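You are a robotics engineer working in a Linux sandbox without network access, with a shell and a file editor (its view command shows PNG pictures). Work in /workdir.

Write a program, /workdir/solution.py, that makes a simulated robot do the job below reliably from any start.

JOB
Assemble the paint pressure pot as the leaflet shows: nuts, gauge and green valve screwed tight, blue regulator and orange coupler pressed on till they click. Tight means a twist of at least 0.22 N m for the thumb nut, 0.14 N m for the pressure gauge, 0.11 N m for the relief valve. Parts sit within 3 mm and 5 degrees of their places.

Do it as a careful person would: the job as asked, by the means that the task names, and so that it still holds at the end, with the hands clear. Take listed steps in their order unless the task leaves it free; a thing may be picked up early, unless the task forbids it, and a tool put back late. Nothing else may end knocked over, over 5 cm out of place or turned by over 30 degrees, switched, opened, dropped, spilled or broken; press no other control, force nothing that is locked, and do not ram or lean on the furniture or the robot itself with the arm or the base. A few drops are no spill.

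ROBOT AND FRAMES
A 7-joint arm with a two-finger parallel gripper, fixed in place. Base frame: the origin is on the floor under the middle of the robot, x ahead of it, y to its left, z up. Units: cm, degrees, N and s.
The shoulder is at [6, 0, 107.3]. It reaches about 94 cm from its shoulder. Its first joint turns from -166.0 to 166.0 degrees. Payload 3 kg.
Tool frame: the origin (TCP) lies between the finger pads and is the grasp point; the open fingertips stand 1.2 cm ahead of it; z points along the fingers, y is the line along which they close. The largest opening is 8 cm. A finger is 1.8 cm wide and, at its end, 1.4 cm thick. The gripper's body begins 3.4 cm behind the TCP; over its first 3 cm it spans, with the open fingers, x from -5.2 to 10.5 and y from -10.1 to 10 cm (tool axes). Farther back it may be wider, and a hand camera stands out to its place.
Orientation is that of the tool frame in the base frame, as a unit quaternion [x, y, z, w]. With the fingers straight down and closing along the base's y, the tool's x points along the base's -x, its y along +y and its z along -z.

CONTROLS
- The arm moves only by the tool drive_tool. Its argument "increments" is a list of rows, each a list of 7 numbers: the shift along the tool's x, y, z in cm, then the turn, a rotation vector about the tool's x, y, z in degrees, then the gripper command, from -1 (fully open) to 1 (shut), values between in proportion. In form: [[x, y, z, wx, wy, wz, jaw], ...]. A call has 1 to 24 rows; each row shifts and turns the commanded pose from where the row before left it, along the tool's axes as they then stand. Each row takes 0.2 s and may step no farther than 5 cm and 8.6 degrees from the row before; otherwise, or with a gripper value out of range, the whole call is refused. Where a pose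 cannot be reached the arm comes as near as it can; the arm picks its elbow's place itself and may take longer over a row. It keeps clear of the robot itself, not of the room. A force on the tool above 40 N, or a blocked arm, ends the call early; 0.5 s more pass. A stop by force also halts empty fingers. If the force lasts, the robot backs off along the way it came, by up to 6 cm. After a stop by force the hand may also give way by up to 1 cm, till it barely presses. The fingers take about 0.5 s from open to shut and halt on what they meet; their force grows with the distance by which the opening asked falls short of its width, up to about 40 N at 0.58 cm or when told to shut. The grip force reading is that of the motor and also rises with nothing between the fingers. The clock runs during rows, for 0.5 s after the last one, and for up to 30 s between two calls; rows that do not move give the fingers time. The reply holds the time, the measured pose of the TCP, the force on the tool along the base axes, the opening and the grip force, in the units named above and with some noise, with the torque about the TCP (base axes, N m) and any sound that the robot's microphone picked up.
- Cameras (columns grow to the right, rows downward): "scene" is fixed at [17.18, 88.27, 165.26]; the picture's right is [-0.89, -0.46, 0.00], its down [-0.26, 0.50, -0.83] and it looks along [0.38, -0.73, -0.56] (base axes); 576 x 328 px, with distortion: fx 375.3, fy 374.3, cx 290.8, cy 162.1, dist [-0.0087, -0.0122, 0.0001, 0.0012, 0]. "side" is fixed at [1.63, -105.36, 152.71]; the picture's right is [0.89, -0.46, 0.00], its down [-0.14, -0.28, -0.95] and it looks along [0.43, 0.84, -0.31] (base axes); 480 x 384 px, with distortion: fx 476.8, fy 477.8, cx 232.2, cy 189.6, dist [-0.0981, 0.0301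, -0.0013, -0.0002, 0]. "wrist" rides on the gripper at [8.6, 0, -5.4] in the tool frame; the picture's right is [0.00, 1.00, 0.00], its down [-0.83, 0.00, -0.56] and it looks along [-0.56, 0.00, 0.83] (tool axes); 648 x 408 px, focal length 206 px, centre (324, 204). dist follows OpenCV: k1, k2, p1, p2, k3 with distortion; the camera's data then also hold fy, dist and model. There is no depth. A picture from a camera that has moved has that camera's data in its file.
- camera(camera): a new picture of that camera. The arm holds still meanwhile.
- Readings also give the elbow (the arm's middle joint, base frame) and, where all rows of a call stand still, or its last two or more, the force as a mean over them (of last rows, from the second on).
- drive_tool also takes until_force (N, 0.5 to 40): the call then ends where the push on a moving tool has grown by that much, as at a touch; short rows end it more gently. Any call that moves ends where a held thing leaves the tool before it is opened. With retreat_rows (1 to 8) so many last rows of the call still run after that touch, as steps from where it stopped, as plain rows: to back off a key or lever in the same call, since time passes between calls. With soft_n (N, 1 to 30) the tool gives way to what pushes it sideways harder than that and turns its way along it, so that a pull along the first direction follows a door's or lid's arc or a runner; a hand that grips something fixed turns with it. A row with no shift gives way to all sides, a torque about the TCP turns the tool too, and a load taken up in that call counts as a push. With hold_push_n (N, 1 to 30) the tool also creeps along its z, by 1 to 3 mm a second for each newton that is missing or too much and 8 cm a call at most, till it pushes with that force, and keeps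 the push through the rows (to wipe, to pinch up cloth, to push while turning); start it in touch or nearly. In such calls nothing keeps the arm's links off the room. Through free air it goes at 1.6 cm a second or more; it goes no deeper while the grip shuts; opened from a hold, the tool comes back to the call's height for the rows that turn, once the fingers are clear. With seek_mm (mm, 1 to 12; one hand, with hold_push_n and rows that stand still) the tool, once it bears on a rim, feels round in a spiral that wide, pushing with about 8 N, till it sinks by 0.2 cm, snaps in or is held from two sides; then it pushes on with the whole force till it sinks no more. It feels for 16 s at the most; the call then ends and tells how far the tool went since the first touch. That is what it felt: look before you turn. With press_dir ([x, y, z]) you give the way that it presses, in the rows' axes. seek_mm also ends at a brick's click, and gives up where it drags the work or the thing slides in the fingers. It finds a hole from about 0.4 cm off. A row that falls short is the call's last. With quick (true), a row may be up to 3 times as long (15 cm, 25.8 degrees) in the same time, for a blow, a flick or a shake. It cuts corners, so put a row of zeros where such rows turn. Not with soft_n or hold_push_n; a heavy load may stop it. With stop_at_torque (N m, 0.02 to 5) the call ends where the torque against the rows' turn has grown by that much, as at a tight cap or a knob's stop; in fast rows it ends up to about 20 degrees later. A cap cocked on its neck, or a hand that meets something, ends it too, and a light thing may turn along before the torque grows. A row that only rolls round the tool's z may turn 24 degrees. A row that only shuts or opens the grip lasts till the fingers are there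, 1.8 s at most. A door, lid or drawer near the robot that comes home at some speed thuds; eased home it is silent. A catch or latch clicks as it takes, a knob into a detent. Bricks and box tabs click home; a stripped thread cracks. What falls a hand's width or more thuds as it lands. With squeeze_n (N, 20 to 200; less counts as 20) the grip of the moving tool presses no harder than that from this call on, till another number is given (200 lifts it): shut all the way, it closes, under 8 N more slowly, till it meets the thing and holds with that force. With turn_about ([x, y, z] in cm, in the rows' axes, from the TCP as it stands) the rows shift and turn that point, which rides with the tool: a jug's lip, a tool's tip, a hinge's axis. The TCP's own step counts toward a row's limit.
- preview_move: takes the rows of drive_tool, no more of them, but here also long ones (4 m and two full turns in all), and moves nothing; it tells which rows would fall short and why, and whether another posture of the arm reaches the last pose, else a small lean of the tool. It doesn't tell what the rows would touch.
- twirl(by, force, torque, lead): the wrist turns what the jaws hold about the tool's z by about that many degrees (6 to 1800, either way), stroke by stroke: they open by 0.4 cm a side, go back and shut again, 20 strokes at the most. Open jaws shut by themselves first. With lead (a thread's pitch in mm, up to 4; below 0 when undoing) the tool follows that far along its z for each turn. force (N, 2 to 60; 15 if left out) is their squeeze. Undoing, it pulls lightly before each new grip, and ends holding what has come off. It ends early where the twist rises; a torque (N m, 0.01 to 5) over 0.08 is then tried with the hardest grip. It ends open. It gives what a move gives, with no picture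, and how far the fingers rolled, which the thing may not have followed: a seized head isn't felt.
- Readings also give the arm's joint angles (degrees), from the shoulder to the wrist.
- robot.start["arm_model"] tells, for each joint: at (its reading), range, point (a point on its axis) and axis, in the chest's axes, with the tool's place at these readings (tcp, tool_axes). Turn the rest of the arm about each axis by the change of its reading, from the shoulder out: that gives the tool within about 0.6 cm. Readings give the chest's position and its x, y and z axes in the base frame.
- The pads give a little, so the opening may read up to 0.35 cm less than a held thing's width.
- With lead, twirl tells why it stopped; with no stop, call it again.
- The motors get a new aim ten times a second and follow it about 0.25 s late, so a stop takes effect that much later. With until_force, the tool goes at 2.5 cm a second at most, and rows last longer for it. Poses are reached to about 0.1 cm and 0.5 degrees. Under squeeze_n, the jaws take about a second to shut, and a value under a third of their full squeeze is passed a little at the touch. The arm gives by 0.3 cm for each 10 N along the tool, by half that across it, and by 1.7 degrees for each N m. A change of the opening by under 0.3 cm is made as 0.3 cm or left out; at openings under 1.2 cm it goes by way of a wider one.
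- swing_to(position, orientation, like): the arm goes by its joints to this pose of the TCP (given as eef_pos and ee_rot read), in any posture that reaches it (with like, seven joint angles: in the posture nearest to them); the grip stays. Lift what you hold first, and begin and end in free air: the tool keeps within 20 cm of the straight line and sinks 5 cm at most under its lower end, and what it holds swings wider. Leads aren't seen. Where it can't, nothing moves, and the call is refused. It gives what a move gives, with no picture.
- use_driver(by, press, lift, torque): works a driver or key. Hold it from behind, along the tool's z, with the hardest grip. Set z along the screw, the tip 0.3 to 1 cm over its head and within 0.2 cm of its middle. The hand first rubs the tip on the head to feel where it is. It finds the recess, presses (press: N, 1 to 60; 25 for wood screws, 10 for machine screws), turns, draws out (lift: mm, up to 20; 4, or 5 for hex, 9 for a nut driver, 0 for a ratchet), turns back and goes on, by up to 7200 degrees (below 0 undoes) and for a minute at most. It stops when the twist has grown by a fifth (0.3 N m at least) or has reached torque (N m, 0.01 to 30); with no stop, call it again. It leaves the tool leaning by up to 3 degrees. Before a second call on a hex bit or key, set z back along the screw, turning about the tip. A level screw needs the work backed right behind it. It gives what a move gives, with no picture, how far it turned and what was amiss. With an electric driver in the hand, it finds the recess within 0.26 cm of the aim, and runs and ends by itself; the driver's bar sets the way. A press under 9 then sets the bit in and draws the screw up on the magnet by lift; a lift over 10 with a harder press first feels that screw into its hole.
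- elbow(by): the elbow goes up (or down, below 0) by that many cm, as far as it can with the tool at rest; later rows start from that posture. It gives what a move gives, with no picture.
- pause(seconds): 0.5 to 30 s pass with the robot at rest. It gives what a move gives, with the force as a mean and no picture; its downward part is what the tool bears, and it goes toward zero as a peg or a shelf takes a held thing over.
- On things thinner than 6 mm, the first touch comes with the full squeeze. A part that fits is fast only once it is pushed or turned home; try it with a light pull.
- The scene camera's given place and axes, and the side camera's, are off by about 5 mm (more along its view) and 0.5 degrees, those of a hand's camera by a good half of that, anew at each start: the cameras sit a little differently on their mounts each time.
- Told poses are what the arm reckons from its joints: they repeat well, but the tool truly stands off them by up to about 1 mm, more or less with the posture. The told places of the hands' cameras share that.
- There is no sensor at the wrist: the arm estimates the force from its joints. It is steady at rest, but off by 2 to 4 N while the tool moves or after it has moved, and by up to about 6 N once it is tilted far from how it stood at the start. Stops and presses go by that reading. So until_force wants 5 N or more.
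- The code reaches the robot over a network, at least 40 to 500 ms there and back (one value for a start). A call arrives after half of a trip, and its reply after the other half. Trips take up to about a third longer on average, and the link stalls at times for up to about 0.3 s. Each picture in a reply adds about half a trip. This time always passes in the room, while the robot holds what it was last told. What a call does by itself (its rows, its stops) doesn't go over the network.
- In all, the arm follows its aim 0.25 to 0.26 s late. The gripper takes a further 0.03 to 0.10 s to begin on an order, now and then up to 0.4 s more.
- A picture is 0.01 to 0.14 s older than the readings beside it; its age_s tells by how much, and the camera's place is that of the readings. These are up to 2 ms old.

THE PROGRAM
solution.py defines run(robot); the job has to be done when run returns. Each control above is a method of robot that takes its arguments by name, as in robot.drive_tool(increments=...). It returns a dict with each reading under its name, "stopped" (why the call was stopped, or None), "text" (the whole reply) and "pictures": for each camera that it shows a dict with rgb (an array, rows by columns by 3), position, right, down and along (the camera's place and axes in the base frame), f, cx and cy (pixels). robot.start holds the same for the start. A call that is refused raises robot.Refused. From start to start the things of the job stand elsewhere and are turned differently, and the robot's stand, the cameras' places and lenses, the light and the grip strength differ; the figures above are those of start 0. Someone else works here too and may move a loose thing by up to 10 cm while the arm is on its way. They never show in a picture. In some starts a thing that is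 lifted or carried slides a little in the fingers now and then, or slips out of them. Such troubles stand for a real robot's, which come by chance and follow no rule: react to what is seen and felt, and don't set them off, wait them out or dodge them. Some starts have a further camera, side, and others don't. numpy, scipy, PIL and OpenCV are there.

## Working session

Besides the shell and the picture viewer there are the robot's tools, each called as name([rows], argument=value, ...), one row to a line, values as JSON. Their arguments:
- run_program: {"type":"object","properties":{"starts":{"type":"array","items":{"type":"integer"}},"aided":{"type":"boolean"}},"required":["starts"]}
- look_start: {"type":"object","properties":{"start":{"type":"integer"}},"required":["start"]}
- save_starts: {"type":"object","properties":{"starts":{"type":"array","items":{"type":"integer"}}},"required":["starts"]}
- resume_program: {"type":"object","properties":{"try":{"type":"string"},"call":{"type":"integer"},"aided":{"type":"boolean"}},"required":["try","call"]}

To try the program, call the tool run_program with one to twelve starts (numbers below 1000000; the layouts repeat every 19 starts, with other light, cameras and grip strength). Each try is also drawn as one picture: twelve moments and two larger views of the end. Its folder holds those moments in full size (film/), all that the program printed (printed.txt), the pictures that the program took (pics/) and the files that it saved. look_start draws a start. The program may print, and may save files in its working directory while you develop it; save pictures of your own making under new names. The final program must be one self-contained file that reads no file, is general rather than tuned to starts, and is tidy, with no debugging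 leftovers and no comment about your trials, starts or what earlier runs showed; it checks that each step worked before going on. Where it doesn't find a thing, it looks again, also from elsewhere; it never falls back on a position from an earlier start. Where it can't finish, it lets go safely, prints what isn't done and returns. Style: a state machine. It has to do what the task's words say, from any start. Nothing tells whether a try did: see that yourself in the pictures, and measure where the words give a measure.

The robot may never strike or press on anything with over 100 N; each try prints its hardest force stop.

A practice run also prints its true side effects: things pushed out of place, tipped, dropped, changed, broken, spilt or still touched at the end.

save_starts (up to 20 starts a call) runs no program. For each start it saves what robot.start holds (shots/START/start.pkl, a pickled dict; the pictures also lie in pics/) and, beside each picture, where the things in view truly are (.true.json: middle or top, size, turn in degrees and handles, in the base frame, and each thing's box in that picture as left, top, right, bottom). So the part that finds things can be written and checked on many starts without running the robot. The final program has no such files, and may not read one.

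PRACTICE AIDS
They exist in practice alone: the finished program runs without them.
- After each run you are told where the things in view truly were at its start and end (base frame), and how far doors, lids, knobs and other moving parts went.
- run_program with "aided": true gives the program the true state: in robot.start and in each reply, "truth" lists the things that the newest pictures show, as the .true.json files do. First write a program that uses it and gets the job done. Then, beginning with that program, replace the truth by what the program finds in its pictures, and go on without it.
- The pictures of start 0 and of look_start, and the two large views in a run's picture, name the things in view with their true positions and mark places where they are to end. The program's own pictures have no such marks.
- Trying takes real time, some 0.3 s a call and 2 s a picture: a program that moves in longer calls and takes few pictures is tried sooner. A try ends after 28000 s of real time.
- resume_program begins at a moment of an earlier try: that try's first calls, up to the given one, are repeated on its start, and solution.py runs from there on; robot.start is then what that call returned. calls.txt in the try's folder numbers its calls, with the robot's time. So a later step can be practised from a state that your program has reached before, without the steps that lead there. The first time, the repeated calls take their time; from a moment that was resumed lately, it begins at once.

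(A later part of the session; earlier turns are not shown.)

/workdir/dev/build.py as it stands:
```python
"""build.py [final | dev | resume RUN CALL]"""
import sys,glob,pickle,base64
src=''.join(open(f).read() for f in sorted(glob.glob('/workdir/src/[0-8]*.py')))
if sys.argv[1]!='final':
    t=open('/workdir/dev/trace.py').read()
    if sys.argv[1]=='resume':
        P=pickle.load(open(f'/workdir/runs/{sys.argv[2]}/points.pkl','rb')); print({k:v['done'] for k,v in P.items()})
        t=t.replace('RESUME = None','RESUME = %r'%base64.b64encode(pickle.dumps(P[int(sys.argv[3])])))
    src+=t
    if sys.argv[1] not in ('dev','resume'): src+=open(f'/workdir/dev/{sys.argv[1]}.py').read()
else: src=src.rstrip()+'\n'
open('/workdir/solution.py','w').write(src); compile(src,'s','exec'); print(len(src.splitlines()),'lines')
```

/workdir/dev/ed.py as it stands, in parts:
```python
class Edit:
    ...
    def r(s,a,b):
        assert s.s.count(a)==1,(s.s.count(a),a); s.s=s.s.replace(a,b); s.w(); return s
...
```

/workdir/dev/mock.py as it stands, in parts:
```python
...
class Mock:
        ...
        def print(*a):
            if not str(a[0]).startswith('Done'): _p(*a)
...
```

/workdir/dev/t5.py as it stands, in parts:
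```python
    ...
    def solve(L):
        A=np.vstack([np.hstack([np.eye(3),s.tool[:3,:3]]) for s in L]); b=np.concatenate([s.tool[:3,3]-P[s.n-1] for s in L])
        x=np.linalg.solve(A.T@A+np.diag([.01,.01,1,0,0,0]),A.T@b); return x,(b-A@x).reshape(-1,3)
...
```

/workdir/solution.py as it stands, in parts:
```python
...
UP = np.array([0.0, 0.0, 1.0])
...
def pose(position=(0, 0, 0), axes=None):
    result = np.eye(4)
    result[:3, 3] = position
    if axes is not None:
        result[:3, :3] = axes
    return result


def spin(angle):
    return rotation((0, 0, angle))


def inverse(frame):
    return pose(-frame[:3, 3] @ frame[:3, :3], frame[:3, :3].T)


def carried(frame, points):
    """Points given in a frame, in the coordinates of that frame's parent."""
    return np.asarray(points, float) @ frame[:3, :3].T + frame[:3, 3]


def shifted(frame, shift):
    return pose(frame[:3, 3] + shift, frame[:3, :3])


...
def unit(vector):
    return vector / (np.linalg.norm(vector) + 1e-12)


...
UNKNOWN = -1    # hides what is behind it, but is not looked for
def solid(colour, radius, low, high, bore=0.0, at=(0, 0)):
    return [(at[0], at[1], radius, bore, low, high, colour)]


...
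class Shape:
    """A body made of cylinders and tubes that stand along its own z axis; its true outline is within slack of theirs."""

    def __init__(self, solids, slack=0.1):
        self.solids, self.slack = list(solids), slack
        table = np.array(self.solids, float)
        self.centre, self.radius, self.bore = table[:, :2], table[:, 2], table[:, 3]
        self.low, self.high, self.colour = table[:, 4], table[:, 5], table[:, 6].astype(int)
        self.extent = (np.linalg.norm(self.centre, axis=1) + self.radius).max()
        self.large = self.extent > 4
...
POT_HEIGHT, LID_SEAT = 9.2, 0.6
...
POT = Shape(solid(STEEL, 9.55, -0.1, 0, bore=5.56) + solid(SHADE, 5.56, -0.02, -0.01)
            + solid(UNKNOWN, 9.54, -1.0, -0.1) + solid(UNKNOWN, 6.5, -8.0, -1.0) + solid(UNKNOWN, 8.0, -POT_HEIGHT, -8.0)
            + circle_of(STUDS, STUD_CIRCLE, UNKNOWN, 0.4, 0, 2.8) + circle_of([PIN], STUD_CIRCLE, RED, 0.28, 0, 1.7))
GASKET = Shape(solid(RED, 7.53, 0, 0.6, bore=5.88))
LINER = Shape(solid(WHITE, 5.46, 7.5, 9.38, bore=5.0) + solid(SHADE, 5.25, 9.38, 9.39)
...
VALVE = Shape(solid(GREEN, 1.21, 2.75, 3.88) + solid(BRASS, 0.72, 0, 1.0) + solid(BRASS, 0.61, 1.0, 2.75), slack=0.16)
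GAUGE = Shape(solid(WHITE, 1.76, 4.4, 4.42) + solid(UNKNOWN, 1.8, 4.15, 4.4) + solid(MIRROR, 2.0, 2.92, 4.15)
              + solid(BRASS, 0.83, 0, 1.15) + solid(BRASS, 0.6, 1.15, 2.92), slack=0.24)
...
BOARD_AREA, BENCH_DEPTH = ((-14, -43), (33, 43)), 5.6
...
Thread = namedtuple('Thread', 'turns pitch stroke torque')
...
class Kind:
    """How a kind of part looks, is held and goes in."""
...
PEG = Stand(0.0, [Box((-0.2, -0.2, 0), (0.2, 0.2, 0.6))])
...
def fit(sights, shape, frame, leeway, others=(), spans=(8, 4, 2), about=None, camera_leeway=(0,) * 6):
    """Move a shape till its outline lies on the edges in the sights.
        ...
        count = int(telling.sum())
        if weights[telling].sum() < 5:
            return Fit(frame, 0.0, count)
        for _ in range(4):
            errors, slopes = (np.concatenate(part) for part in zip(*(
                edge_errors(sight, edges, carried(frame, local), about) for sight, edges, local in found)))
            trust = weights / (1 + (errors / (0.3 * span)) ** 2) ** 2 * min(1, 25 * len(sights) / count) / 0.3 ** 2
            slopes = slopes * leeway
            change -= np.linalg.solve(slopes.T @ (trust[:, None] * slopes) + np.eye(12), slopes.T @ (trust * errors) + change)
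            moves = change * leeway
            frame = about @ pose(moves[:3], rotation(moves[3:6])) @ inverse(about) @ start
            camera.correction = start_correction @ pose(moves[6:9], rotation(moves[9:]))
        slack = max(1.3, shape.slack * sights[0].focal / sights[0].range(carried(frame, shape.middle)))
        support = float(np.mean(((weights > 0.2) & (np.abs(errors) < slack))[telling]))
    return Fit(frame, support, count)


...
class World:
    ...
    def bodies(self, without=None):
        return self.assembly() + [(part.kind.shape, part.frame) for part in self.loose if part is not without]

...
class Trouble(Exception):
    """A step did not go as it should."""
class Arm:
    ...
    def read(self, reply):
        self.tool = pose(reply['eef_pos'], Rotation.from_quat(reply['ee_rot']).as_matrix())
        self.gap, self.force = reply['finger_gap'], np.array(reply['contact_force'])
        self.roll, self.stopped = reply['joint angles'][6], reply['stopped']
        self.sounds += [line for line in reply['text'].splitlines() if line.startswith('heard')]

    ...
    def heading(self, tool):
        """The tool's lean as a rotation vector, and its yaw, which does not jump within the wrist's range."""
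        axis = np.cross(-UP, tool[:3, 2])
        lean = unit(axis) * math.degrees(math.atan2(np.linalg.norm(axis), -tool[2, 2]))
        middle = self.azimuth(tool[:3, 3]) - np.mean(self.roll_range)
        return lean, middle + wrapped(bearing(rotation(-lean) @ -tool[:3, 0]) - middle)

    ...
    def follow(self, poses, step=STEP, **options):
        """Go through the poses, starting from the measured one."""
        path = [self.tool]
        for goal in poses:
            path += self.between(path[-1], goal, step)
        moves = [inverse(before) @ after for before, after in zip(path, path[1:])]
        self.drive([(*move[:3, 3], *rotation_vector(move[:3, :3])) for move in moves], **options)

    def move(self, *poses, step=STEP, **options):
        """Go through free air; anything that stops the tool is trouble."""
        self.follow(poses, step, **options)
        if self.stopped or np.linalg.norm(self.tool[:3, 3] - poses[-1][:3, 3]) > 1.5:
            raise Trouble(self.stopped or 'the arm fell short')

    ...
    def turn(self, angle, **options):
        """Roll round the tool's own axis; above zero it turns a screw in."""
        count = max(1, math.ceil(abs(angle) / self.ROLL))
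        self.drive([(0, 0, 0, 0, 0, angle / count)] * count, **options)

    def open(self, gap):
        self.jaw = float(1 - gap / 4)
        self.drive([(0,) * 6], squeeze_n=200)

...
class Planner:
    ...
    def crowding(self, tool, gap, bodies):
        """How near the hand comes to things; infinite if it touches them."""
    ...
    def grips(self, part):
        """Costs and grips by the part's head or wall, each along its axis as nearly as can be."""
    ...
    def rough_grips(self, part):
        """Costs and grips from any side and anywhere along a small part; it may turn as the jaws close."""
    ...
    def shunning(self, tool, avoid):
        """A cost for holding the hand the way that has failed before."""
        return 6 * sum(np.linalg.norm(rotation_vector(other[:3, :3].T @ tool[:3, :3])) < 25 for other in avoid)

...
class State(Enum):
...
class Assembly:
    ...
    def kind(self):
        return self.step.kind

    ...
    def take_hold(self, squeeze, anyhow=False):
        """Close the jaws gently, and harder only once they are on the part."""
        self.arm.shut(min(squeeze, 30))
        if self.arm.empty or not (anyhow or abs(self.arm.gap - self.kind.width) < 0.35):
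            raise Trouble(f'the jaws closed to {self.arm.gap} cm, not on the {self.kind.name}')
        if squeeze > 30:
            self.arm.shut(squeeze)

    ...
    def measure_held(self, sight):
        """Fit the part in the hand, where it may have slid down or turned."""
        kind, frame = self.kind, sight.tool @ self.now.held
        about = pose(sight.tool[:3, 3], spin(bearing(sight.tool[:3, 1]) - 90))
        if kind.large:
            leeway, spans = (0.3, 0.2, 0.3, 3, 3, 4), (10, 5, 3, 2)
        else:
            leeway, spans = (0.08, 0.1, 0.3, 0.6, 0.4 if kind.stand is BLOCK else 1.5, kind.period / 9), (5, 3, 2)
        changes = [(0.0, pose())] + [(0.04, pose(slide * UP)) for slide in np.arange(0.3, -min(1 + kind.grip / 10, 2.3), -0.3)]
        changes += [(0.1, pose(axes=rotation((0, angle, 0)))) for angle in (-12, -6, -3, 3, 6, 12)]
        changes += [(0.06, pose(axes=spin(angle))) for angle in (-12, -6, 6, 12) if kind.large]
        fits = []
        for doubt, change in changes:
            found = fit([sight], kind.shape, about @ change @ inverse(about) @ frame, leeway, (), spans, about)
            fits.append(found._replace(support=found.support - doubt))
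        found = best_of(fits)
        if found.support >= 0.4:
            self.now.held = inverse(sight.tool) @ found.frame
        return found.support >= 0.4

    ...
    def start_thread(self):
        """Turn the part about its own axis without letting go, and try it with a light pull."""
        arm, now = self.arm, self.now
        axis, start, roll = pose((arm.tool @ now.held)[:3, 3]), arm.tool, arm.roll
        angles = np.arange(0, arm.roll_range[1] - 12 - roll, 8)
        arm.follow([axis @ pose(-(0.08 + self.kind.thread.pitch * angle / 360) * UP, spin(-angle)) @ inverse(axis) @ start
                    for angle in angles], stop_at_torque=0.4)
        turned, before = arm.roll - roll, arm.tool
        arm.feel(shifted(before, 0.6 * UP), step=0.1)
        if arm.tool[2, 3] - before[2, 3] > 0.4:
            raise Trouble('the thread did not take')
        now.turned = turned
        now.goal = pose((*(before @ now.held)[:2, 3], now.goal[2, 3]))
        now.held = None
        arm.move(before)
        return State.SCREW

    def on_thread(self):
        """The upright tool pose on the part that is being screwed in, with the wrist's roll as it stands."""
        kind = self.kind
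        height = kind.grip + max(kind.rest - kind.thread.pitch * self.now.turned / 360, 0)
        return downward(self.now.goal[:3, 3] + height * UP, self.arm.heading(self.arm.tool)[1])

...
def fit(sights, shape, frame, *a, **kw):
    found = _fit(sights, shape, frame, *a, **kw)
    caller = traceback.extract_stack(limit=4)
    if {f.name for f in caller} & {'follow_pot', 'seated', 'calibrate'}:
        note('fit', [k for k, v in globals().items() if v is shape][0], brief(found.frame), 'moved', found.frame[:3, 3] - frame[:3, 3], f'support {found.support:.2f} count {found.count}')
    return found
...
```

```bash
cd /workdir && cat src/40_world.py src/60_plan.py
```

```text
# ---------------------------------------------------------------- what is where

LEAST_SUPPORT = 0.55    # share of an outline that has to be found in a picture


@dataclass(eq=False)
class Part:
    """A part that lies about."""
    kind: Kind
    frame: np.ndarray
    sure: bool = True       # nothing has happened that could have toppled it
    refusals: int = 0       # times that no grip on it was found

    @property
    def middle(self):
        return carried(self.frame, self.kind.shape.middle)

    @property
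    def toppled(self):
        return tilt(self.frame) > 20


class World:
    """The pot, the parts on it and the loose ones, as last seen."""

    def __init__(self, pot):
        self.pot = pot
        self.board = shifted(pot, -POT_HEIGHT * UP)
        self.furniture = [(box, self.board @ frame) for box, frame in FURNITURE]
        self.done, self.loose = [], []
        self.blocks = []        # where the tube stood

    @property
    def floor(self):
        return self.board[2, 3]

    def seat(self, step):
        return self.pot @ pose(step.place)

    def landmark(self):
        """The shape by which the pot is followed, and its place on the pot."""
        return (CLOSED_LID, pose(LID_SEAT * UP)) if any(step.kind.keyed for step in self.done) else (POT, pose())

    def assembly(self):
        return [(POT, self.pot)] + [(step.kind.shape, self.seat(step)) for step in self.done]

    def bodies(self, without=None):
        return self.assembly() + [(part.kind.shape, part.frame) for part in self.loose if part is not without]

    def clearance(self, points, bodies):
        """How far each point is from the furniture and the bodies, counted up to 5 cm."""
        room = np.full(len(points), 5.0)
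        for box, frame in self.furniture:
            room = np.minimum(room, box.distance(carried(inverse(frame), points)))
        for shape, frame in bodies:
            local = carried(inverse(frame), points)
            near = np.flatnonzero(np.linalg.norm(local - shape.middle, axis=1) < shape.size + room)
            if len(near):
                room[near] = np.minimum(room[near], shape.distance(local[near]))
        return room

    def on_board(self, point, margin=0.0):
        local = carried(inverse(self.board), point)[:2]
        return bool((local > np.add(BOARD_AREA[0], margin)).all() and (local < np.subtract(BOARD_AREA[1], margin)).all())

    def note_stands(self):
        """Parts that have not been touched yet tell where their stands are."""
        for part in self.loose:
            if abs(part.frame[2, 3] - self.floor - part.kind.stand.height) < 0.3:
                self.furniture += [(box, pose(part.frame[:3, 3], self.board[:3, :3])) for box in part.kind.stand.boxes]
                if part.kind.stand is BLOCK:
                    self.blocks.append(part.frame[:3, 3])

    def follow_pot(self, sight, held=()):
        """Refit the pot, if enough of it is in view. False if it is no longer there."""
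        shape, place = self.landmark()
        others = [body for body in self.bodies() if body[0] not in (POT, LID) or apart(body[1], self.pot) > 1]
        found = fit([sight], shape, self.pot @ place, (0.5, 0.5, 0.03, 0, 0, 1.5), others + list(held), spans=(10, 5, 3, 2))
        if found.count < 60:
            return True
        if found.support >= LEAST_SUPPORT:
            self.pot = found.frame @ inverse(place)
        return found.support >= LEAST_SUPPORT

    def in_view(self, sight, kind, frame, others, share=0.55):
        """Whether a part at this pose would show well enough to be fitted."""
        rim = carried(frame, [polar(kind.shape.radius[0], angle, kind.shape.high[0]) for angle in range(0, 360, 20)])
        distance = sight.range(rim.mean(0))
        return (distance < min(48, 34 * kind.shape.radius[0]) and sight.frame[2, 3] - rim[0, 2] > 0.4 * distance
                and sight.sees(rim, others).mean() > share)

    def measure(self, sight, kind, frame, others):
        """Fit a part that is at about this pose. Only a close view tells its stand from the bare board."""
        shape, distance = kind.shape, sight.range(frame[:3, 3])
        span = int(np.clip(0.9 * sight.focal / distance, 4, 12))
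        lean, turn = 2 * kind.large, min(kind.period / 6, 12)
        standing = tilt(frame) < 10 and -0.6 < frame[2, 3] - self.floor < kind.stand.height + 0.6
        leeway = (1, 1, 0.6 * (standing or kind.large), lean, lean, turn if standing else 6)
        found = best_of(fit([sight], shape, start, leeway, others, (span, span // 2, 2))
                        for start in (kind.turnings(frame) if tilt(frame) < 10 else [frame]))
        if found.support < 0.3 or not standing:
            return found
        believed = (found.frame if distance < 15 * shape.radius[0] else frame)[2, 3] - self.floor
        level = min((0.0, kind.stand.height), key=lambda height: abs(believed - height))
        top = shape.high[0] * UP
        ray = carried(found.frame, top) - sight.frame[:3, 3]
        foot = sight.frame[:3, 3] + ray * (self.floor + level + top[2] - sight.frame[2, 3]) / ray[2] - top
        resting = pose(foot, levelled(found.frame)[:3, :3])
        resting = fit([sight], shape, resting, (0.5, 0.5, 0, 0, 0, turn), others, (3, 2))
        if found.support > resting.support + 0.15 and self.rests(kind, found.frame, others):
            return found
        return resting

    def update(self, sight, chosen=None):
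        """Follow the loose parts that are in view, and look nearby for those that are gone.

        A part that is neither confirmed nor found elsewhere is kept as an obstacle, unless it is the chosen one.
        """
        for part in list(self.loose):
            others = self.bodies(part)
            if self.in_view(sight, part.kind, part.frame, others):
                found = self.measure(sight, part.kind, part.frame, others)
                if found.support >= LEAST_SUPPORT:
                    part.frame = found.frame
                    continue
                self.loose.remove(part)
                if not self.search(sight, part.kind, self.floor) and part is not chosen:
                    self.loose.append(part)

    def search(self, sight, kind, level):
        """Add the parts of this kind that stand upright at this height, and return them."""
        shape, known = kind.shape, len(self.loose)
        radii = (shape.bore[0] if shape is GASKET else 0, shape.radius[0])
        head = shape.high[0] if kind.large else (shape.low[0] + shape.high[0]) / 2
        for place in spots(sight, (*sight.ahead, level + head), 30, shape.colour[0], radii, 8):
            frame = towards_red([sight], place) if kind.keyed else pose(place, self.board[:3, :3])
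            frame, others = shifted(frame, -head * UP), self.bodies()
            if (self.on_board(place) == (level >= self.floor) and self.has_room(kind, frame, -1.0)
                    and self.in_view(sight, kind, frame, others, 0.55 if kind.large else 0.8)):
                frame, support, _ = self.measure(sight, kind, frame, others)
                if support >= LEAST_SUPPORT + 0.1 and self.has_room(kind, frame) and self.rests(kind, frame, others):
                    self.loose.append(Part(kind, frame))
        return self.loose[known:]

    def search_lost(self, sight, kind, level):
        """Add, as doubtful parts, all that may be one of this kind and rests any way up at this height."""
        for part in self.search(sight, kind, level):
            part.sure = False
        for found in sorted(self.fallen([sight], kind, (*sight.ahead, level), 30), key=lambda found: -found.support):
            if found.support >= LEAST_SUPPORT and self.has_room(kind, found.frame):
                self.loose.append(Part(kind, found.frame, sure=False))

    def confirm(self, sights, part):
        """Settle from several close views how a doubtful part lies, or drop it."""
        kind, middle = part.kind, part.middle
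        self.loose.remove(part)
        sights = [sight for sight in sights if sight.sees(middle[None], self.bodies())[0]] or sights
        lowest = kind.shape.lowest(part.frame)
        level = self.floor if abs(lowest - self.floor) < 1.5 else lowest
        frame, support, _ = best_of([self.settle(sights, kind, part.frame),
                                     *self.fallen(sights, kind, (*middle[:2], level), kind.shape.size + 3)])
        if support >= LEAST_SUPPORT:
            if tilt(frame) < 10 and not kind.large:
                top = pose(kind.shape.high[0] * UP)
                frame = levelled(frame @ top) @ inverse(top)
            self.loose.append(Part(kind, frame, refusals=part.refusals))

    def fallen(self, sights, kind, centre, half):
        """Fits of a part that rests any way up on the level round the centre."""
        fits, bodies, level = [], self.bodies(), centre[2]
        for sight, (colour, radius, mark) in itertools.product(sights, kind.shape.marks() if kind.topples else ()):
            for place in spots(sight, (*centre[:2], level + radius), half, colour, (0, radius), 8):
                if sight.sees(place[None], bodies)[0] and sight.range(place) < 30 + 3 * radius:
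                    fits += [self.settle(sights, kind, frame)
                             for frame in attitudes(sights, kind, level, mark, sight.frame[:3, 3], place)
                             if self.rests(kind, frame, bodies) and self.has_room(kind, frame, -1.0)]
        return fits

    def settle(self, sights, kind, frame):
        """Fit a part in several sights. It has no support where it would float or sink into something."""
        shape, bodies = kind.shape, self.bodies()
        frame = fit(sights, shape, frame, (0.5, 0.5, 0.5, 0, 0, 12), bodies, (7, 4)).frame
        found = fit(sights, shape, frame, (0.3, 0.3, 0.3, 5, 5, 6), bodies, (4, 2))
        over = shape.lowest(frame) - self.floor
        if abs(over) < 0.6 and not kind.large:
            on_floor = fit(sights, shape, shifted(frame, -over * UP), (0.3, 0.3, 0.03, 0, 0, 6), bodies, (3, 2))
            found = on_floor if on_floor.support > found.support - 0.1 else found
        covered = coverage(sights, shape, carried(found.frame, shape.core())[None])[0] if tilt(found.frame) > 20 else 1
        possible = self.has_room(kind, found.frame) and self.rests(kind, found.frame, bodies)
        return found._replace(support=found.support * min(1, covered + 0.3) * possible)

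    def missing(self):
        """The kinds of which fewer parts are known than are still needed."""
        return Counter(step.kind for step in STEPS[len(self.done):]) - Counter(part.kind for part in self.loose)

    def has_room(self, kind, frame, least=-0.45):
        """Whether a part at this pose would be neither inside something nor a known part over again."""
        shape, bodies = kind.shape, self.bodies()
        taken = any(np.linalg.norm(carried(place, other.middle) - carried(frame, shape.middle))
                    < 1.2 * min(shape.radius[0], other.radius[0])
                    for other, place in bodies if other is shape or not (other.large or shape.large))
        points = carried(frame, np.vstack([shape.skin(), [shape.high[0] * UP]]))
        return not taken and np.percentile(self.clearance(points, bodies), 20) > least

    def rests(self, kind, frame, others):
        """Whether there is something under the part to bear it."""
        return -1.2 < self.clearance(carried(frame, kind.shape.skin()), others).min() < kind.stand.height + 0.6


# ---------------------------------------------------------------- planning

HOVER = 1.5         # height over the first touch at which a part waits for a last look
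STAND_OFF = 4.0     # distance from its grip at which a part is looked at for the last time
POT_LEEWAY = 3.5    # how far the pot may be slid from where it stood

# way: the direction from which the hand comes; detours: how often the part has to be put down before it is seated
Grip = namedtuple('Grip', 'tool opening way detours', defaults=[0])
ROUGH = 3           # the detours of a grip that is only fit to move a part


def cheapest(option):
    return option[0]


class Planner:
    """Chooses grips, ways and viewpoints that the arm reaches and that keep clear of everything known."""

    def __init__(self, arm, world):
        self.arm, self.world = arm, world

    def crowding(self, tool, gap, bodies):
        """How near the hand comes to things; infinite if it touches them."""
        fingers = np.vstack([finger_points(gap, side) for side in (-1, 1)])
        room = self.world.clearance(carried(tool, np.vstack([fingers, HAND_BODY])), bodies)
        at_fingers, at_body = room[:len(fingers)], room[len(fingers):].min()
        if at_fingers.min() < 0.07 or at_body < 0.8:
            return np.inf
        return np.exp(-at_fingers / 0.6).sum() / 6 + 10 * math.exp(-at_body / 1.2)

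    def grips(self, part):
        """Costs and grips by the part's head or wall, each along its axis as nearly as can be."""
        kind, frame = part.kind, part.frame
        if abs(frame[2, 2]) < 0.95:
            turns = bearing(frame[2]) + np.array([0, 180])      # the jaws close on the level
        else:
            turns = np.arange(kind.period / 4, 360, kind.period / 2) if kind.period == 72 else np.arange(0, 360, 15)
        most = 44 + 4 * round(tilt(frame) / 4)
        for turn, side in itertools.product(turns, (-1, 1) if kind.wall else (0,)):
            for lean in sorted(range(-most, most + 1, 2 if part.toppled else 4), key=abs):
                tool = frame @ downward(spin(turn) @ (0, side * kind.wall, kind.grip), turn, lean)
                cost, grip = self.reach_in(part, tool, kind.opening)
                if cost < np.inf:
                    yield cost + 0.25 * abs(lean) + 0.15 * max(lean, 0), grip
                    break

    def rough_grips(self, part):
        """Costs and grips from any side and anywhere along a small part; it may turn as the jaws close."""
        shape, frame = part.kind.shape, part.frame
        skin, count = carried(frame, shape.skin(0.7)), math.ceil(shape.height / 2.8) if shape.height > 8 else 1
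        for share, yaw in itertools.product((np.arange(count) + 0.5) / count, range(0, 360, 15)):
            for lean in (0, -12, 12, -24, 18, 22, -36):
                tool = downward(carried(frame, share * shape.height * UP), yaw, lean)
                local = carried(inverse(tool), skin)
                opening = 2 * np.abs(local[np.abs(local[:, 0]) < 1.3, 1]).max(initial=0) + 1.2
                cost, grip = self.reach_in(part, tool, opening) if opening <= 8 else (np.inf, None)
                if cost < np.inf:
                    askew = abs(np.prod(frame[:3, 2] @ tool[:3, :2]))
                    yield cost + opening + 20 * askew + 8 * abs(share - 0.5), grip._replace(detours=ROUGH)
                    break

    def reach_in(self, part, tool, opening):
        """Cost of bringing the open hand to a pose, and the grip there, raised if the fingertips need it."""
        bodies = self.world.bodies()
        if not (self.arm.reaches(tool) and self.arm.reaches(shifted(tool, part.kind.lift * UP))):
            return np.inf, None
        needed = part.kind.shape.lowest(part.frame) + 0.12 - carried(tool, finger_points(0, 1))[:, 2].min()
        cost, tool = min(((self.crowding(shifted(tool, rise * UP), opening, bodies) + 20 * min(rise, 0.5),
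                           shifted(tool, rise * UP)) for rise in {0, 0.2, 0.42, max(needed, 0)}), key=cheapest)
        for way in (UP, -tool[:3, 2]) if cost < np.inf else ():
            on_way = max(self.crowding(shifted(tool, back * way), opening, bodies) for back in (1.5, 3, 6))
            if on_way < np.inf:
                return cost + on_way, Grip(tool, opening, way)
        return np.inf, None

    def placing(self, step, held, avoid=()):
        """Cost of the best way to seat what is held, and the part's pose there."""
        kind, seat, bodies = step.kind, self.world.seat(step), self.world.assembly()
        best = np.inf, None
        for turn in (0,) if kind.keyed else range(-180, 180, 15):
            goal = seat @ pose(axes=spin(turn))
            tool = goal @ inverse(held)
            if not self.arm.reaches(shifted(tool, (kind.entry + HOVER + 0.5) * UP)):
                continue
            cost = min(self.crowding(shifted(tool, rise * UP), kind.opening, bodies) + 12 * rise for rise in (0, 0.45, 0.7))
            if kind.thread:
                cost += np.inf if self.arm.slant(tool) > 10 else 0.05 * abs(self.arm.roll_at(tool) + 120)
            else:
                cost += 0.02 * abs(turn)
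            best = min(best, (cost + self.shunning(tool, avoid), goal), key=cheapest)
        return best

    def shunning(self, tool, avoid):
        """A cost for holding the hand the way that has failed before."""
        return 6 * sum(np.linalg.norm(rotation_vector(other[:3, :3].T @ tool[:3, :3])) < 25 for other in avoid)

    def grasp(self, part, step, avoid=()):
        """The best grip with which the part can be seated, or else stood up, or else moved; None if there is none."""
        kind, heading, rated = part.kind, self.arm.heading(self.arm.tool)[1], []
        options = [(cost + 0.015 * abs(self.arm.heading(grip.tool)[1] - heading) + self.shunning(grip.tool, avoid), grip)
                   for cost, grip in list(self.grips(part)) or self.rough_grips(part)]
        for cost, grip in sorted(options, key=cheapest):
            if grip.detours == ROUGH:
                return grip
            held = inverse(grip.tool) @ part.frame
            placing = np.inf if part.toppled and kind.stand is not BLOCK else self.placing(step, held)[0]
            if placing < np.inf:
                rated.append((cost + placing, grip))
            else:
                left = tilt(self.put_down(kind, held, 0) @ held)
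                rated.append((cost + 100 + left, grip._replace(detours=1 + (left > kind.steady))))
            if sum(not grip.detours for _, grip in rated) == 6:
                break
        return min(rated, key=cheapest, default=(np.inf, None))[1]

    def lowest(self, step, tool):
        """The least height over the seat at which the fingers are still clear."""
        kind, bodies = step.kind, self.world.assembly()
        heights = kind.rest + np.arange(0, 1.01, 0.05)
        return next((height for height in heights
                     if self.crowding(shifted(tool, (height - kind.spare) * UP), kind.opening, bodies) < np.inf),
                    heights[-1])

    def route(self, goal, load):
        """Poses that lead up, across and down to the goal. load holds points of what is carried, in the tool frame."""
        arm, world, start = self.arm, self.world, self.arm.tool
        fingers = [finger_points(arm.gap, side)[::3] for side in (-1, 1)]
        points, bodies = np.vstack([*fingers, HAND_BODY, load]), world.bodies()

        def room(tool):
            return world.clearance(carried(tool, points), bodies).min()

        def clear(poses, margin):
            return all(room(tool) >= margin for tool in poses)

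        direct = arm.between(start, goal, 2.0)
        margins = [min(room(tool) - 0.25, 0.6) for tool in (start, goal)]
        if apart(start, goal) < 4 and clear(direct, min(margins)) and all(map(arm.reaches, direct[:-1])):
            return [goal]
        hang = max(tool[2, 3] - carried(tool, points)[:, 2].min() for tool in (start, goal))
        heights = max(start[2, 3], goal[2, 3], world.floor + hang + 6.5) + np.arange(0, 24, 1.5)
        for aside, height in itertools.product((0, 4, 8), heights):     # aside: out from under the pot's flange
            out = shifted(start, polar(aside, bearing(start[:3, 3] - world.pot[:3, 3])))
            corners = [arm.drawn_in(shifted(tool, (height - tool[2, 3]) * UP)) for tool in (out, goal)]
            across = [arm.drawn_in(tool) for tool in [corners[0], *arm.between(*corners, 0.9 * arm.STEP)]]
            if (clear(arm.between(start, out, 2.0) + arm.between(out, corners[0], 2.0), margins[0])
                    and clear(arm.between(corners[1], goal, 2.0), margins[1]) and clear(across, 1.5)):
                return [out] * bool(aside) + [corners[0], *across, corners[1], goal]
        raise Trouble('no clear way')

    def viewpoint(self, target, turn=0, load=()):
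        """A tool pose from which the camera has a good view of the target."""
        yaw, bodies = self.arm.azimuth(target) + turn, self.world.bodies()
        points = np.vstack([HAND_BODY, finger_points(0, 1), np.reshape(load, (-1, 3))])
        for distance in (24, 28, 33):
            for lean in (-12, 0, 12, 24, 36):
                tool = downward((0, 0, 0), yaw, lean)
                tool[:3, 3] = target - carried(tool, (8.6 - 0.42 * distance, 0, 0.9 * distance - 5.4))
                if self.arm.reaches(tool) and self.world.clearance(carried(tool, points), bodies).min() > 2.5:
                    return tool
        return None

    def put_down(self, kind, held, wanted):
        """The tool pose that puts what is held on a floor at the origin, as near the wanted tilt as the hand allows."""
        points, options = np.vstack([carried(held, kind.shape.skin()), finger_points(0, 1)]), []
        for lean in range(-Arm.MOST_SLANT, Arm.MOST_SLANT + 1):
            tool = downward((0, 0, 0), 0, lean)
            tool[:3, 3] = -np.array([*carried(tool @ held, kind.shape.middle)[:2], carried(tool, points)[:, 2].min()])
            if carried(tool, HAND_BODY)[:, 2].min() > 1.0:
                options.append((abs(tilt(tool @ held) - wanted) + 0.02 * abs(lean), tool))
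        return min(options, key=cheapest)[1]

    def free_places(self, kind, standing):
        """Places on the board that have room for a part and lie well within reach, the most handy first."""
        arm, world, bodies = self.arm, self.world, self.world.bodies()
        if standing and kind.stand is BLOCK:
            return world.blocks

        def cost(place):
            reach = arm.overreach(downward(place + (kind.grip + kind.lift) * UP, arm.azimuth(place)))
            return (apart(pose(place), arm.tool) + 5 * max(reach + 2, 0, -28 - reach)
                    + 4 * max(24 - apart(pose(place), world.pot), 0))

        radius = kind.shape.extent if standing else kind.shape.size
        column = [polar(out, angle, height) for out in np.linspace(0, radius, 4)
                  for angle in range(0, 360, 30) for height in (2.6, 9)]
        places = carried(world.board, lattice(*(np.arange(low, high, 3) for low, high in zip(*BOARD_AREA)), [0]))
        return sorted((place for place in places if world.on_board(place, min(radius, 3) + 4)
                       and world.clearance(place + column, bodies).min() > 2.5), key=cost)

    def ways_down(self, kind, held, wanted):
        """Tool poses at which what is held can be put down at about this tilt, the most handy first."""
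        arm, bodies, at_origin = self.arm, self.world.bodies(), self.put_down(kind, held, wanted)
        if not wanted and tilt(at_origin @ held) > kind.steady:
            return
        for place in self.free_places(kind, not wanted):
            options = []
            for turn in range(-180, 180, 20):
                tool = pose(place, spin(arm.heading(arm.tool)[1] + turn)) @ at_origin
                if arm.reaches(tool) and arm.reaches(shifted(tool, kind.lift * UP)):
                    cost = max(self.crowding(shifted(tool, shift), arm.gap + PLAY, bodies)
                               for shift in (0.15 * UP, 4 * UP, 8 * UP, -STAND_OFF * tool[:3, 2]))
                    options += [(cost + 0.02 * abs(turn), tool)] * int(cost < np.inf)
            yield from (tool for _, tool in sorted(options, key=cheapest)[:None if 20 < wanted < 160 else 1])

    def free_spot(self, step, held, tilts):
        """Where to put down what is held, at the first of the tilts that can be had, for a good grip on it next."""
        for wanted in tilts:
            options = []
            for tool in itertools.islice(self.ways_down(step.kind, held, wanted), 80 if 20 < wanted < 160 else 6):
                grip = self.grasp(Part(step.kind, rested(step.kind, tool @ held, wanted, self.world.floor)), step)
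                options.append((grip.detours if grip else np.inf, tool))
                if options[-1][0] <= round(wanted / 90):
                    break
            if options:
                return min(options, key=cheapest)[1]
        return None

    def push(self, part):
        """Where shut fingertips meet the pot's flange to slide it away from a part, and how far; None if in vain."""
        world, options = self.world, []
        away = bearing(world.board[:3, 3] - part.middle)
        shift = (world.board[:3, 3] + polar(POT_LEEWAY, away) - world.pot[:3, 3]) * (1, 1, 0)
        if np.linalg.norm(shift) < 1 or apart(part.frame, world.pot) > 20 or part.middle[2] > world.pot[2, 3]:
            return None, None
        for side, lean in itertools.product((-1, 1), range(12, 45, 8)):
            tool = downward((0, 0, 0), bearing(-side * shift), -side * lean)
            tool[:3, 3] = world.pot[:3, 3] - POT.extent * unit(shift) - 0.5 * UP - carried(tool, (0.9 * side, 0, 1.2))
            if self.arm.reaches(tool) and self.arm.reaches(shifted(tool, shift)):
                options.append((self.crowding(shifted(tool, -0.3 * unit(shift)), 0, world.bodies()) + 0.05 * lean, tool))
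        cost, tool = min(options, key=cheapest, default=(np.inf, None))
        return (tool, shift) if cost < np.inf else (None, None)


def rested(kind, frame, wanted, floor):
    """The pose at which a part comes to rest on the floor, once it has rocked to the wanted tilt."""
    middle = pose(kind.shape.middle)
    axes = rotation(unit(np.cross(UP, frame[:3, 2])) * (wanted - tilt(frame))) @ frame[:3, :3]
    frame = pose((frame @ middle)[:3, 3], axes) @ inverse(middle)
    return shifted(frame, (floor - kind.shape.lowest(frame)) * UP)
```

```bash
cd /workdir && cp -r src src_031 && python3 - <<'P'
exec(open('/workdir/dev/ed.py').read())
e=Edit('70')
e.r("    TIGHTEN = auto()\n","    TIGHTEN = auto()\n    SNUG = auto()\n")
e.r("        arm, now, kind = self.arm, self.now, self.kind\n        arm.open(kind.opening)\n        arm.turn(-kind.thread.stroke / 2","        arm, kind = self.arm, self.kind\n        arm.open(kind.opening)\n        arm.turn(-kind.thread.stroke / 2")
e.r("""                now.fast = True
                return State.RELEASE
        raise Trouble(f'the {kind.name} does not come tight')
""","""                return State.SNUG
        raise Trouble(f'the {kind.name} does not come tight')

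    def snug(self):
        \"\"\"The twist is only an estimate, so add a short, slow turn; the pads slip before it gets too hard.\"\"\"
        arm, thread = self.arm, self.kind.thread
        if arm.roll > arm.roll_range[1] - 60:
            arm.turn(-thread.stroke / 4)
        arm.move(self.on_thread())
        self.take_hold(thread.squeeze)
        arm.turn(40, step=4, stop_at_torque=thread.torque + 0.12)
        self.now.fast = True
        return State.RELEASE
""")
e=Edit('50')
e.r("def turn(self, angle, **options):","def turn(self, angle, step=ROLL, **options):")
e.r("abs(angle) / self.ROLL","abs(angle) / step")
e=Edit('20')
e.r("'turns pitch stroke torque')","'turns pitch stroke torque squeeze')")
e.r("""    Kind('gauge', GAUGE, 4.2, 3.95, 30, 0.9, 0.4, steady=10, stand=PEG, thread=Thread(3, 0.1, 288, 0.28)),
    Kind('valve', VALVE, 3.8, 2.45, 30, 0.72, 0.3, lying=80, steady=11, stand=PEG, thread=Thread(3, 0.1, 270, 0.23)),
""","""    Kind('gauge', GAUGE, 4.2, 3.95, 30, 0.9, 0.4, steady=10, stand=PEG, thread=Thread(3, 0.1, 288, 0.28, 20)),
    Kind('valve', VALVE, 3.8, 2.45, 30, 0.72, 0.3, lying=80, steady=11, stand=PEG,
         thread=Thread(3, 0.1, 270, 0.23, 30)),
""")
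e.r("Thread(6, 0.125, 288, 0.38)","Thread(6, 0.125, 288, 0.38, 200)")
P
cat dev/ed.py; python3 dev/build.py final; awk 'length>120{print FILENAME":"FNR": "length}' src/*.py; python3 -m pyflakes solution.py 2>&1 | head; which pyflakes flake8 pylint ruff
```

```text
class Edit:
    def __init__(s,n):
        import glob; s.p=glob.glob(f'/workdir/src/{n}*.py')[0] if not n.startswith('/') else n; s.s=open(s.p).read()
    def r(s,a,b):
        assert s.s.count(a)==1,(s.s.count(a),a); s.s=s.s.replace(a,b); s.w(); return s
    def between(s,a,b,new):
        assert s.s.count(a)==1,(s.s.count(a),a); i=s.s.index(a); j=s.s.index(b,i+1) if b else len(s.s); s.s=s.s[:i]+new+s.s[j:]; s.w(); return s
    def w(s): open(s.p,'w').write(s.s)
1955 lines
src/10_geometry.py:107: 121
src/20_shapes.py:9: 121
src/30_vision.py:235: 126
src/40_world.py:64: 121
src/40_world.py:78: 124
src/60_plan.py:85: 124
src/60_plan.py:100: 121
src/60_plan.py:230: 121
src/70_machine.py:342: 127
src/70_machine.py:423: 122
python3.13: No module named pyflakeswhich: no pyflakes in (/usr/local/sbin:/usr/local/bin:/usr/sbin:/usr/bin:/sbin:/bin)
which: no flake8 in (/usr/local/sbin:/usr/local/bin:/usr/sbin:/usr/bin:/sbin:/bin)
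which: no pylint in (/usr/local/sbin:/usr/local/bin:/usr/sbin:/usr/bin:/sbin:/bin)
which: no ruff in (/usr/local/sbin:/usr/local/bin:/usr/sbin:/usr/bin:/sbin:/bin)
```

```bash
cd /workdir && python3 - <<'P'
exec(open('/workdir/dev/ed.py').read())
Edit('10').r('"""A body made of cylinders and tubes that stand along its own z axis; its true outline is within slack of theirs."""','"""A body of cylinders and tubes that stand along its own z axis; its true outline is within slack of theirs."""')
Edit('20').r("""            + solid(UNKNOWN, 9.54, -1.0, -0.1) + solid(UNKNOWN, 6.5, -8.0, -1.0) + solid(UNKNOWN, 8.0, -POT_HEIGHT, -8.0)
""","""            + solid(UNKNOWN, 9.54, -1.0, -0.1) + solid(UNKNOWN, 6.5, -8.0, -1.0)
            + solid(UNKNOWN, 8.0, -POT_HEIGHT, -8.0)
""")
Edit('30').r("""            change -= np.linalg.solve(slopes.T @ (trust[:, None] * slopes) + np.eye(12), slopes.T @ (trust * errors) + change)
""","""            stiffness = slopes.T @ (trust[:, None] * slopes) + np.eye(12)
            change -= np.linalg.solve(stiffness, slopes.T @ (trust * errors) + change)
""")
e=Edit('40')
e.r("""        local = carried(inverse(self.board), point)[:2]
        return bool((local > np.add(BOARD_AREA[0], margin)).all() and (local < np.subtract(BOARD_AREA[1], margin)).all())
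""","""        local, (low, high) = carried(inverse(self.board), point)[:2], np.array(BOARD_AREA)
        return bool((local > low + margin).all() and (local < high - margin).all())
""")
e.r("""        found = fit([sight], shape, self.pot @ place, (0.5, 0.5, 0.03, 0, 0, 1.5), others + list(held), spans=(10, 5, 3, 2))
""","""        found = fit([sight], shape, self.pot @ place, (0.5, 0.5, 0.03, 0, 0, 1.5), [*others, *held], (10, 5, 3, 2))
""")
e=Edit('60')
e.r("""            cost = min(self.crowding(shifted(tool, rise * UP), kind.opening, bodies) + 12 * rise for rise in (0, 0.45, 0.7))
""","""            cost = min(self.crowding(shifted(tool, rise * UP), kind.opening, bodies) + 12 * rise
                       for rise in (0, 0.45, 0.7))
""")
e.r("""        options = [(cost + 0.015 * abs(self.arm.heading(grip.tool)[1] - heading) + self.shunning(grip.tool, avoid), grip)
                   for cost, grip in list(self.grips(part)) or self.rough_grips(part)]
""","""        options = [(cost + 0.015 * abs(self.arm.heading(grip.tool)[1] - yaw) + self.shunning(grip.tool, avoid), grip)
                   for cost, grip in list(self.grips(part)) or self.rough_grips(part)]
""")
e.r("kind, heading, rated = part.kind,","kind, yaw, rated = part.kind,")
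e.r("""                options.append((self.crowding(shifted(tool, -0.3 * unit(shift)), 0, world.bodies()) + 0.05 * lean, tool))
""","""                cost = self.crowding(shifted(tool, -0.3 * unit(shift)), 0, world.bodies())
                options.append((cost + 0.05 * lean, tool))
""")
e=Edit('70')
e.r("""        changes = [(0.0, pose())] + [(0.04, pose(slide * UP)) for slide in np.arange(0.3, -min(1 + kind.grip / 10, 2.3), -0.3)]
""","""        slides = np.arange(0.3, -min(1 + kind.grip / 10, 2.3), -0.3)
        changes = [(0.0, pose())] + [(0.04, pose(slide * UP)) for slide in slides]
""")
e.r("""        axis, start, roll = pose((arm.tool @ now.held)[:3, 3]), arm.tool, arm.roll
        angles = np.arange(0, arm.roll_range[1] - 12 - roll, 8)
        arm.follow([axis @ pose(-(0.08 + self.kind.thread.pitch * angle / 360) * UP, spin(-angle)) @ inverse(axis) @ start
                    for angle in angles], stop_at_torque=0.4)
""","""        axis, roll, pitch = pose((arm.tool @ now.held)[:3, 3]), arm.roll, self.kind.thread.pitch
        arm.follow([axis @ pose(-(0.08 + pitch * angle / 360) * UP, spin(-angle)) @ inverse(axis) @ arm.tool
                    for angle in np.arange(0, arm.roll_range[1] - 12 - roll, 8)], stop_at_torque=0.4)
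""")
P
cat > dev/unused.py <<'P'
import ast,collections,re
s=open('/workdir/solution.py').read(); t=ast.parse(s)
loads=collections.Counter(n.id for n in ast.walk(t) if isinstance(n,ast.Name) and isinstance(n.ctx,ast.Load))
attrs=collections.Counter(n.attr for n in ast.walk(t) if isinstance(n,ast.Attribute) and isinstance(n.ctx,ast.Load))
states={m.lower() for m in re.findall(r'^    (\w+) = auto',s,re.M)}
for n in ast.walk(t):
    if isinstance(n,(ast.FunctionDef,ast.ClassDef)) and not loads[n.name]+attrs[n.name] and n.name not in states: print('def',n.name)
    if isinstance(n,ast.Attribute) and isinstance(n.ctx,ast.Store) and not attrs[n.attr]: print('attr',n.attr)
    if isinstance(n,ast.Name) and isinstance(n.ctx,ast.Store) and not loads[n.id]+attrs[n.id] and n.id!='_': print('name',n.id)
    if isinstance(n,ast.FunctionDef):
        L={m.id for m in ast.walk(n) if isinstance(m,ast.Name) and isinstance(m.ctx,ast.Load)}
        for v in {m.id for m in ast.walk(n) if isinstance(m,ast.Name) and isinstance(m.ctx,ast.Store)}|{a.arg for a in n.args.args}:
            if v not in L and v not in '_ self'.split(): print('local',n.name,v)
print([i+1 for i,l in enumerate(s.splitlines()) if len(l)>120])
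P
python3 dev/build.py final; python3 dev/unused.py; cat dev/mockall.sh; grep -n "twirl\|stop_at" dev/mock.py
```

```text
1959 lines
def __init__
def __init__
def __init__
def __init__
def __init__
def __init__
def __init__
def __init__
def __init__
[]
cd /workdir; export OMP_NUM_THREADS=1 OPENBLAS_NUM_THREADS=1
timeout 570 python3 -u dev/mock.py ${2:-0,1,2,3,4,5,6,7,8} $1 > /tmp/m1.txt 2>&1 &
timeout 570 python3 -u dev/mock.py ${3:-9,10,11,12,13,14,15,16,17,18} $1 > /tmp/m2.txt 2>&1; wait
cat /tmp/m1.txt /tmp/m2.txt | awk '{k=$1 $2; if($1=="[NEAR]"){k=$1}; if(k!=p||$1=="=="){print}; p=k}' | cut -c1-150 | tr '\n' '|' | sed 's/|== /\n/g; s/The pot is assembled./OK/g'
88:    def twirl(s,by,force,torque,lead):
```

```bash
cd /workdir && python3 dev/build.py dev
```

```text
2064 lines
```

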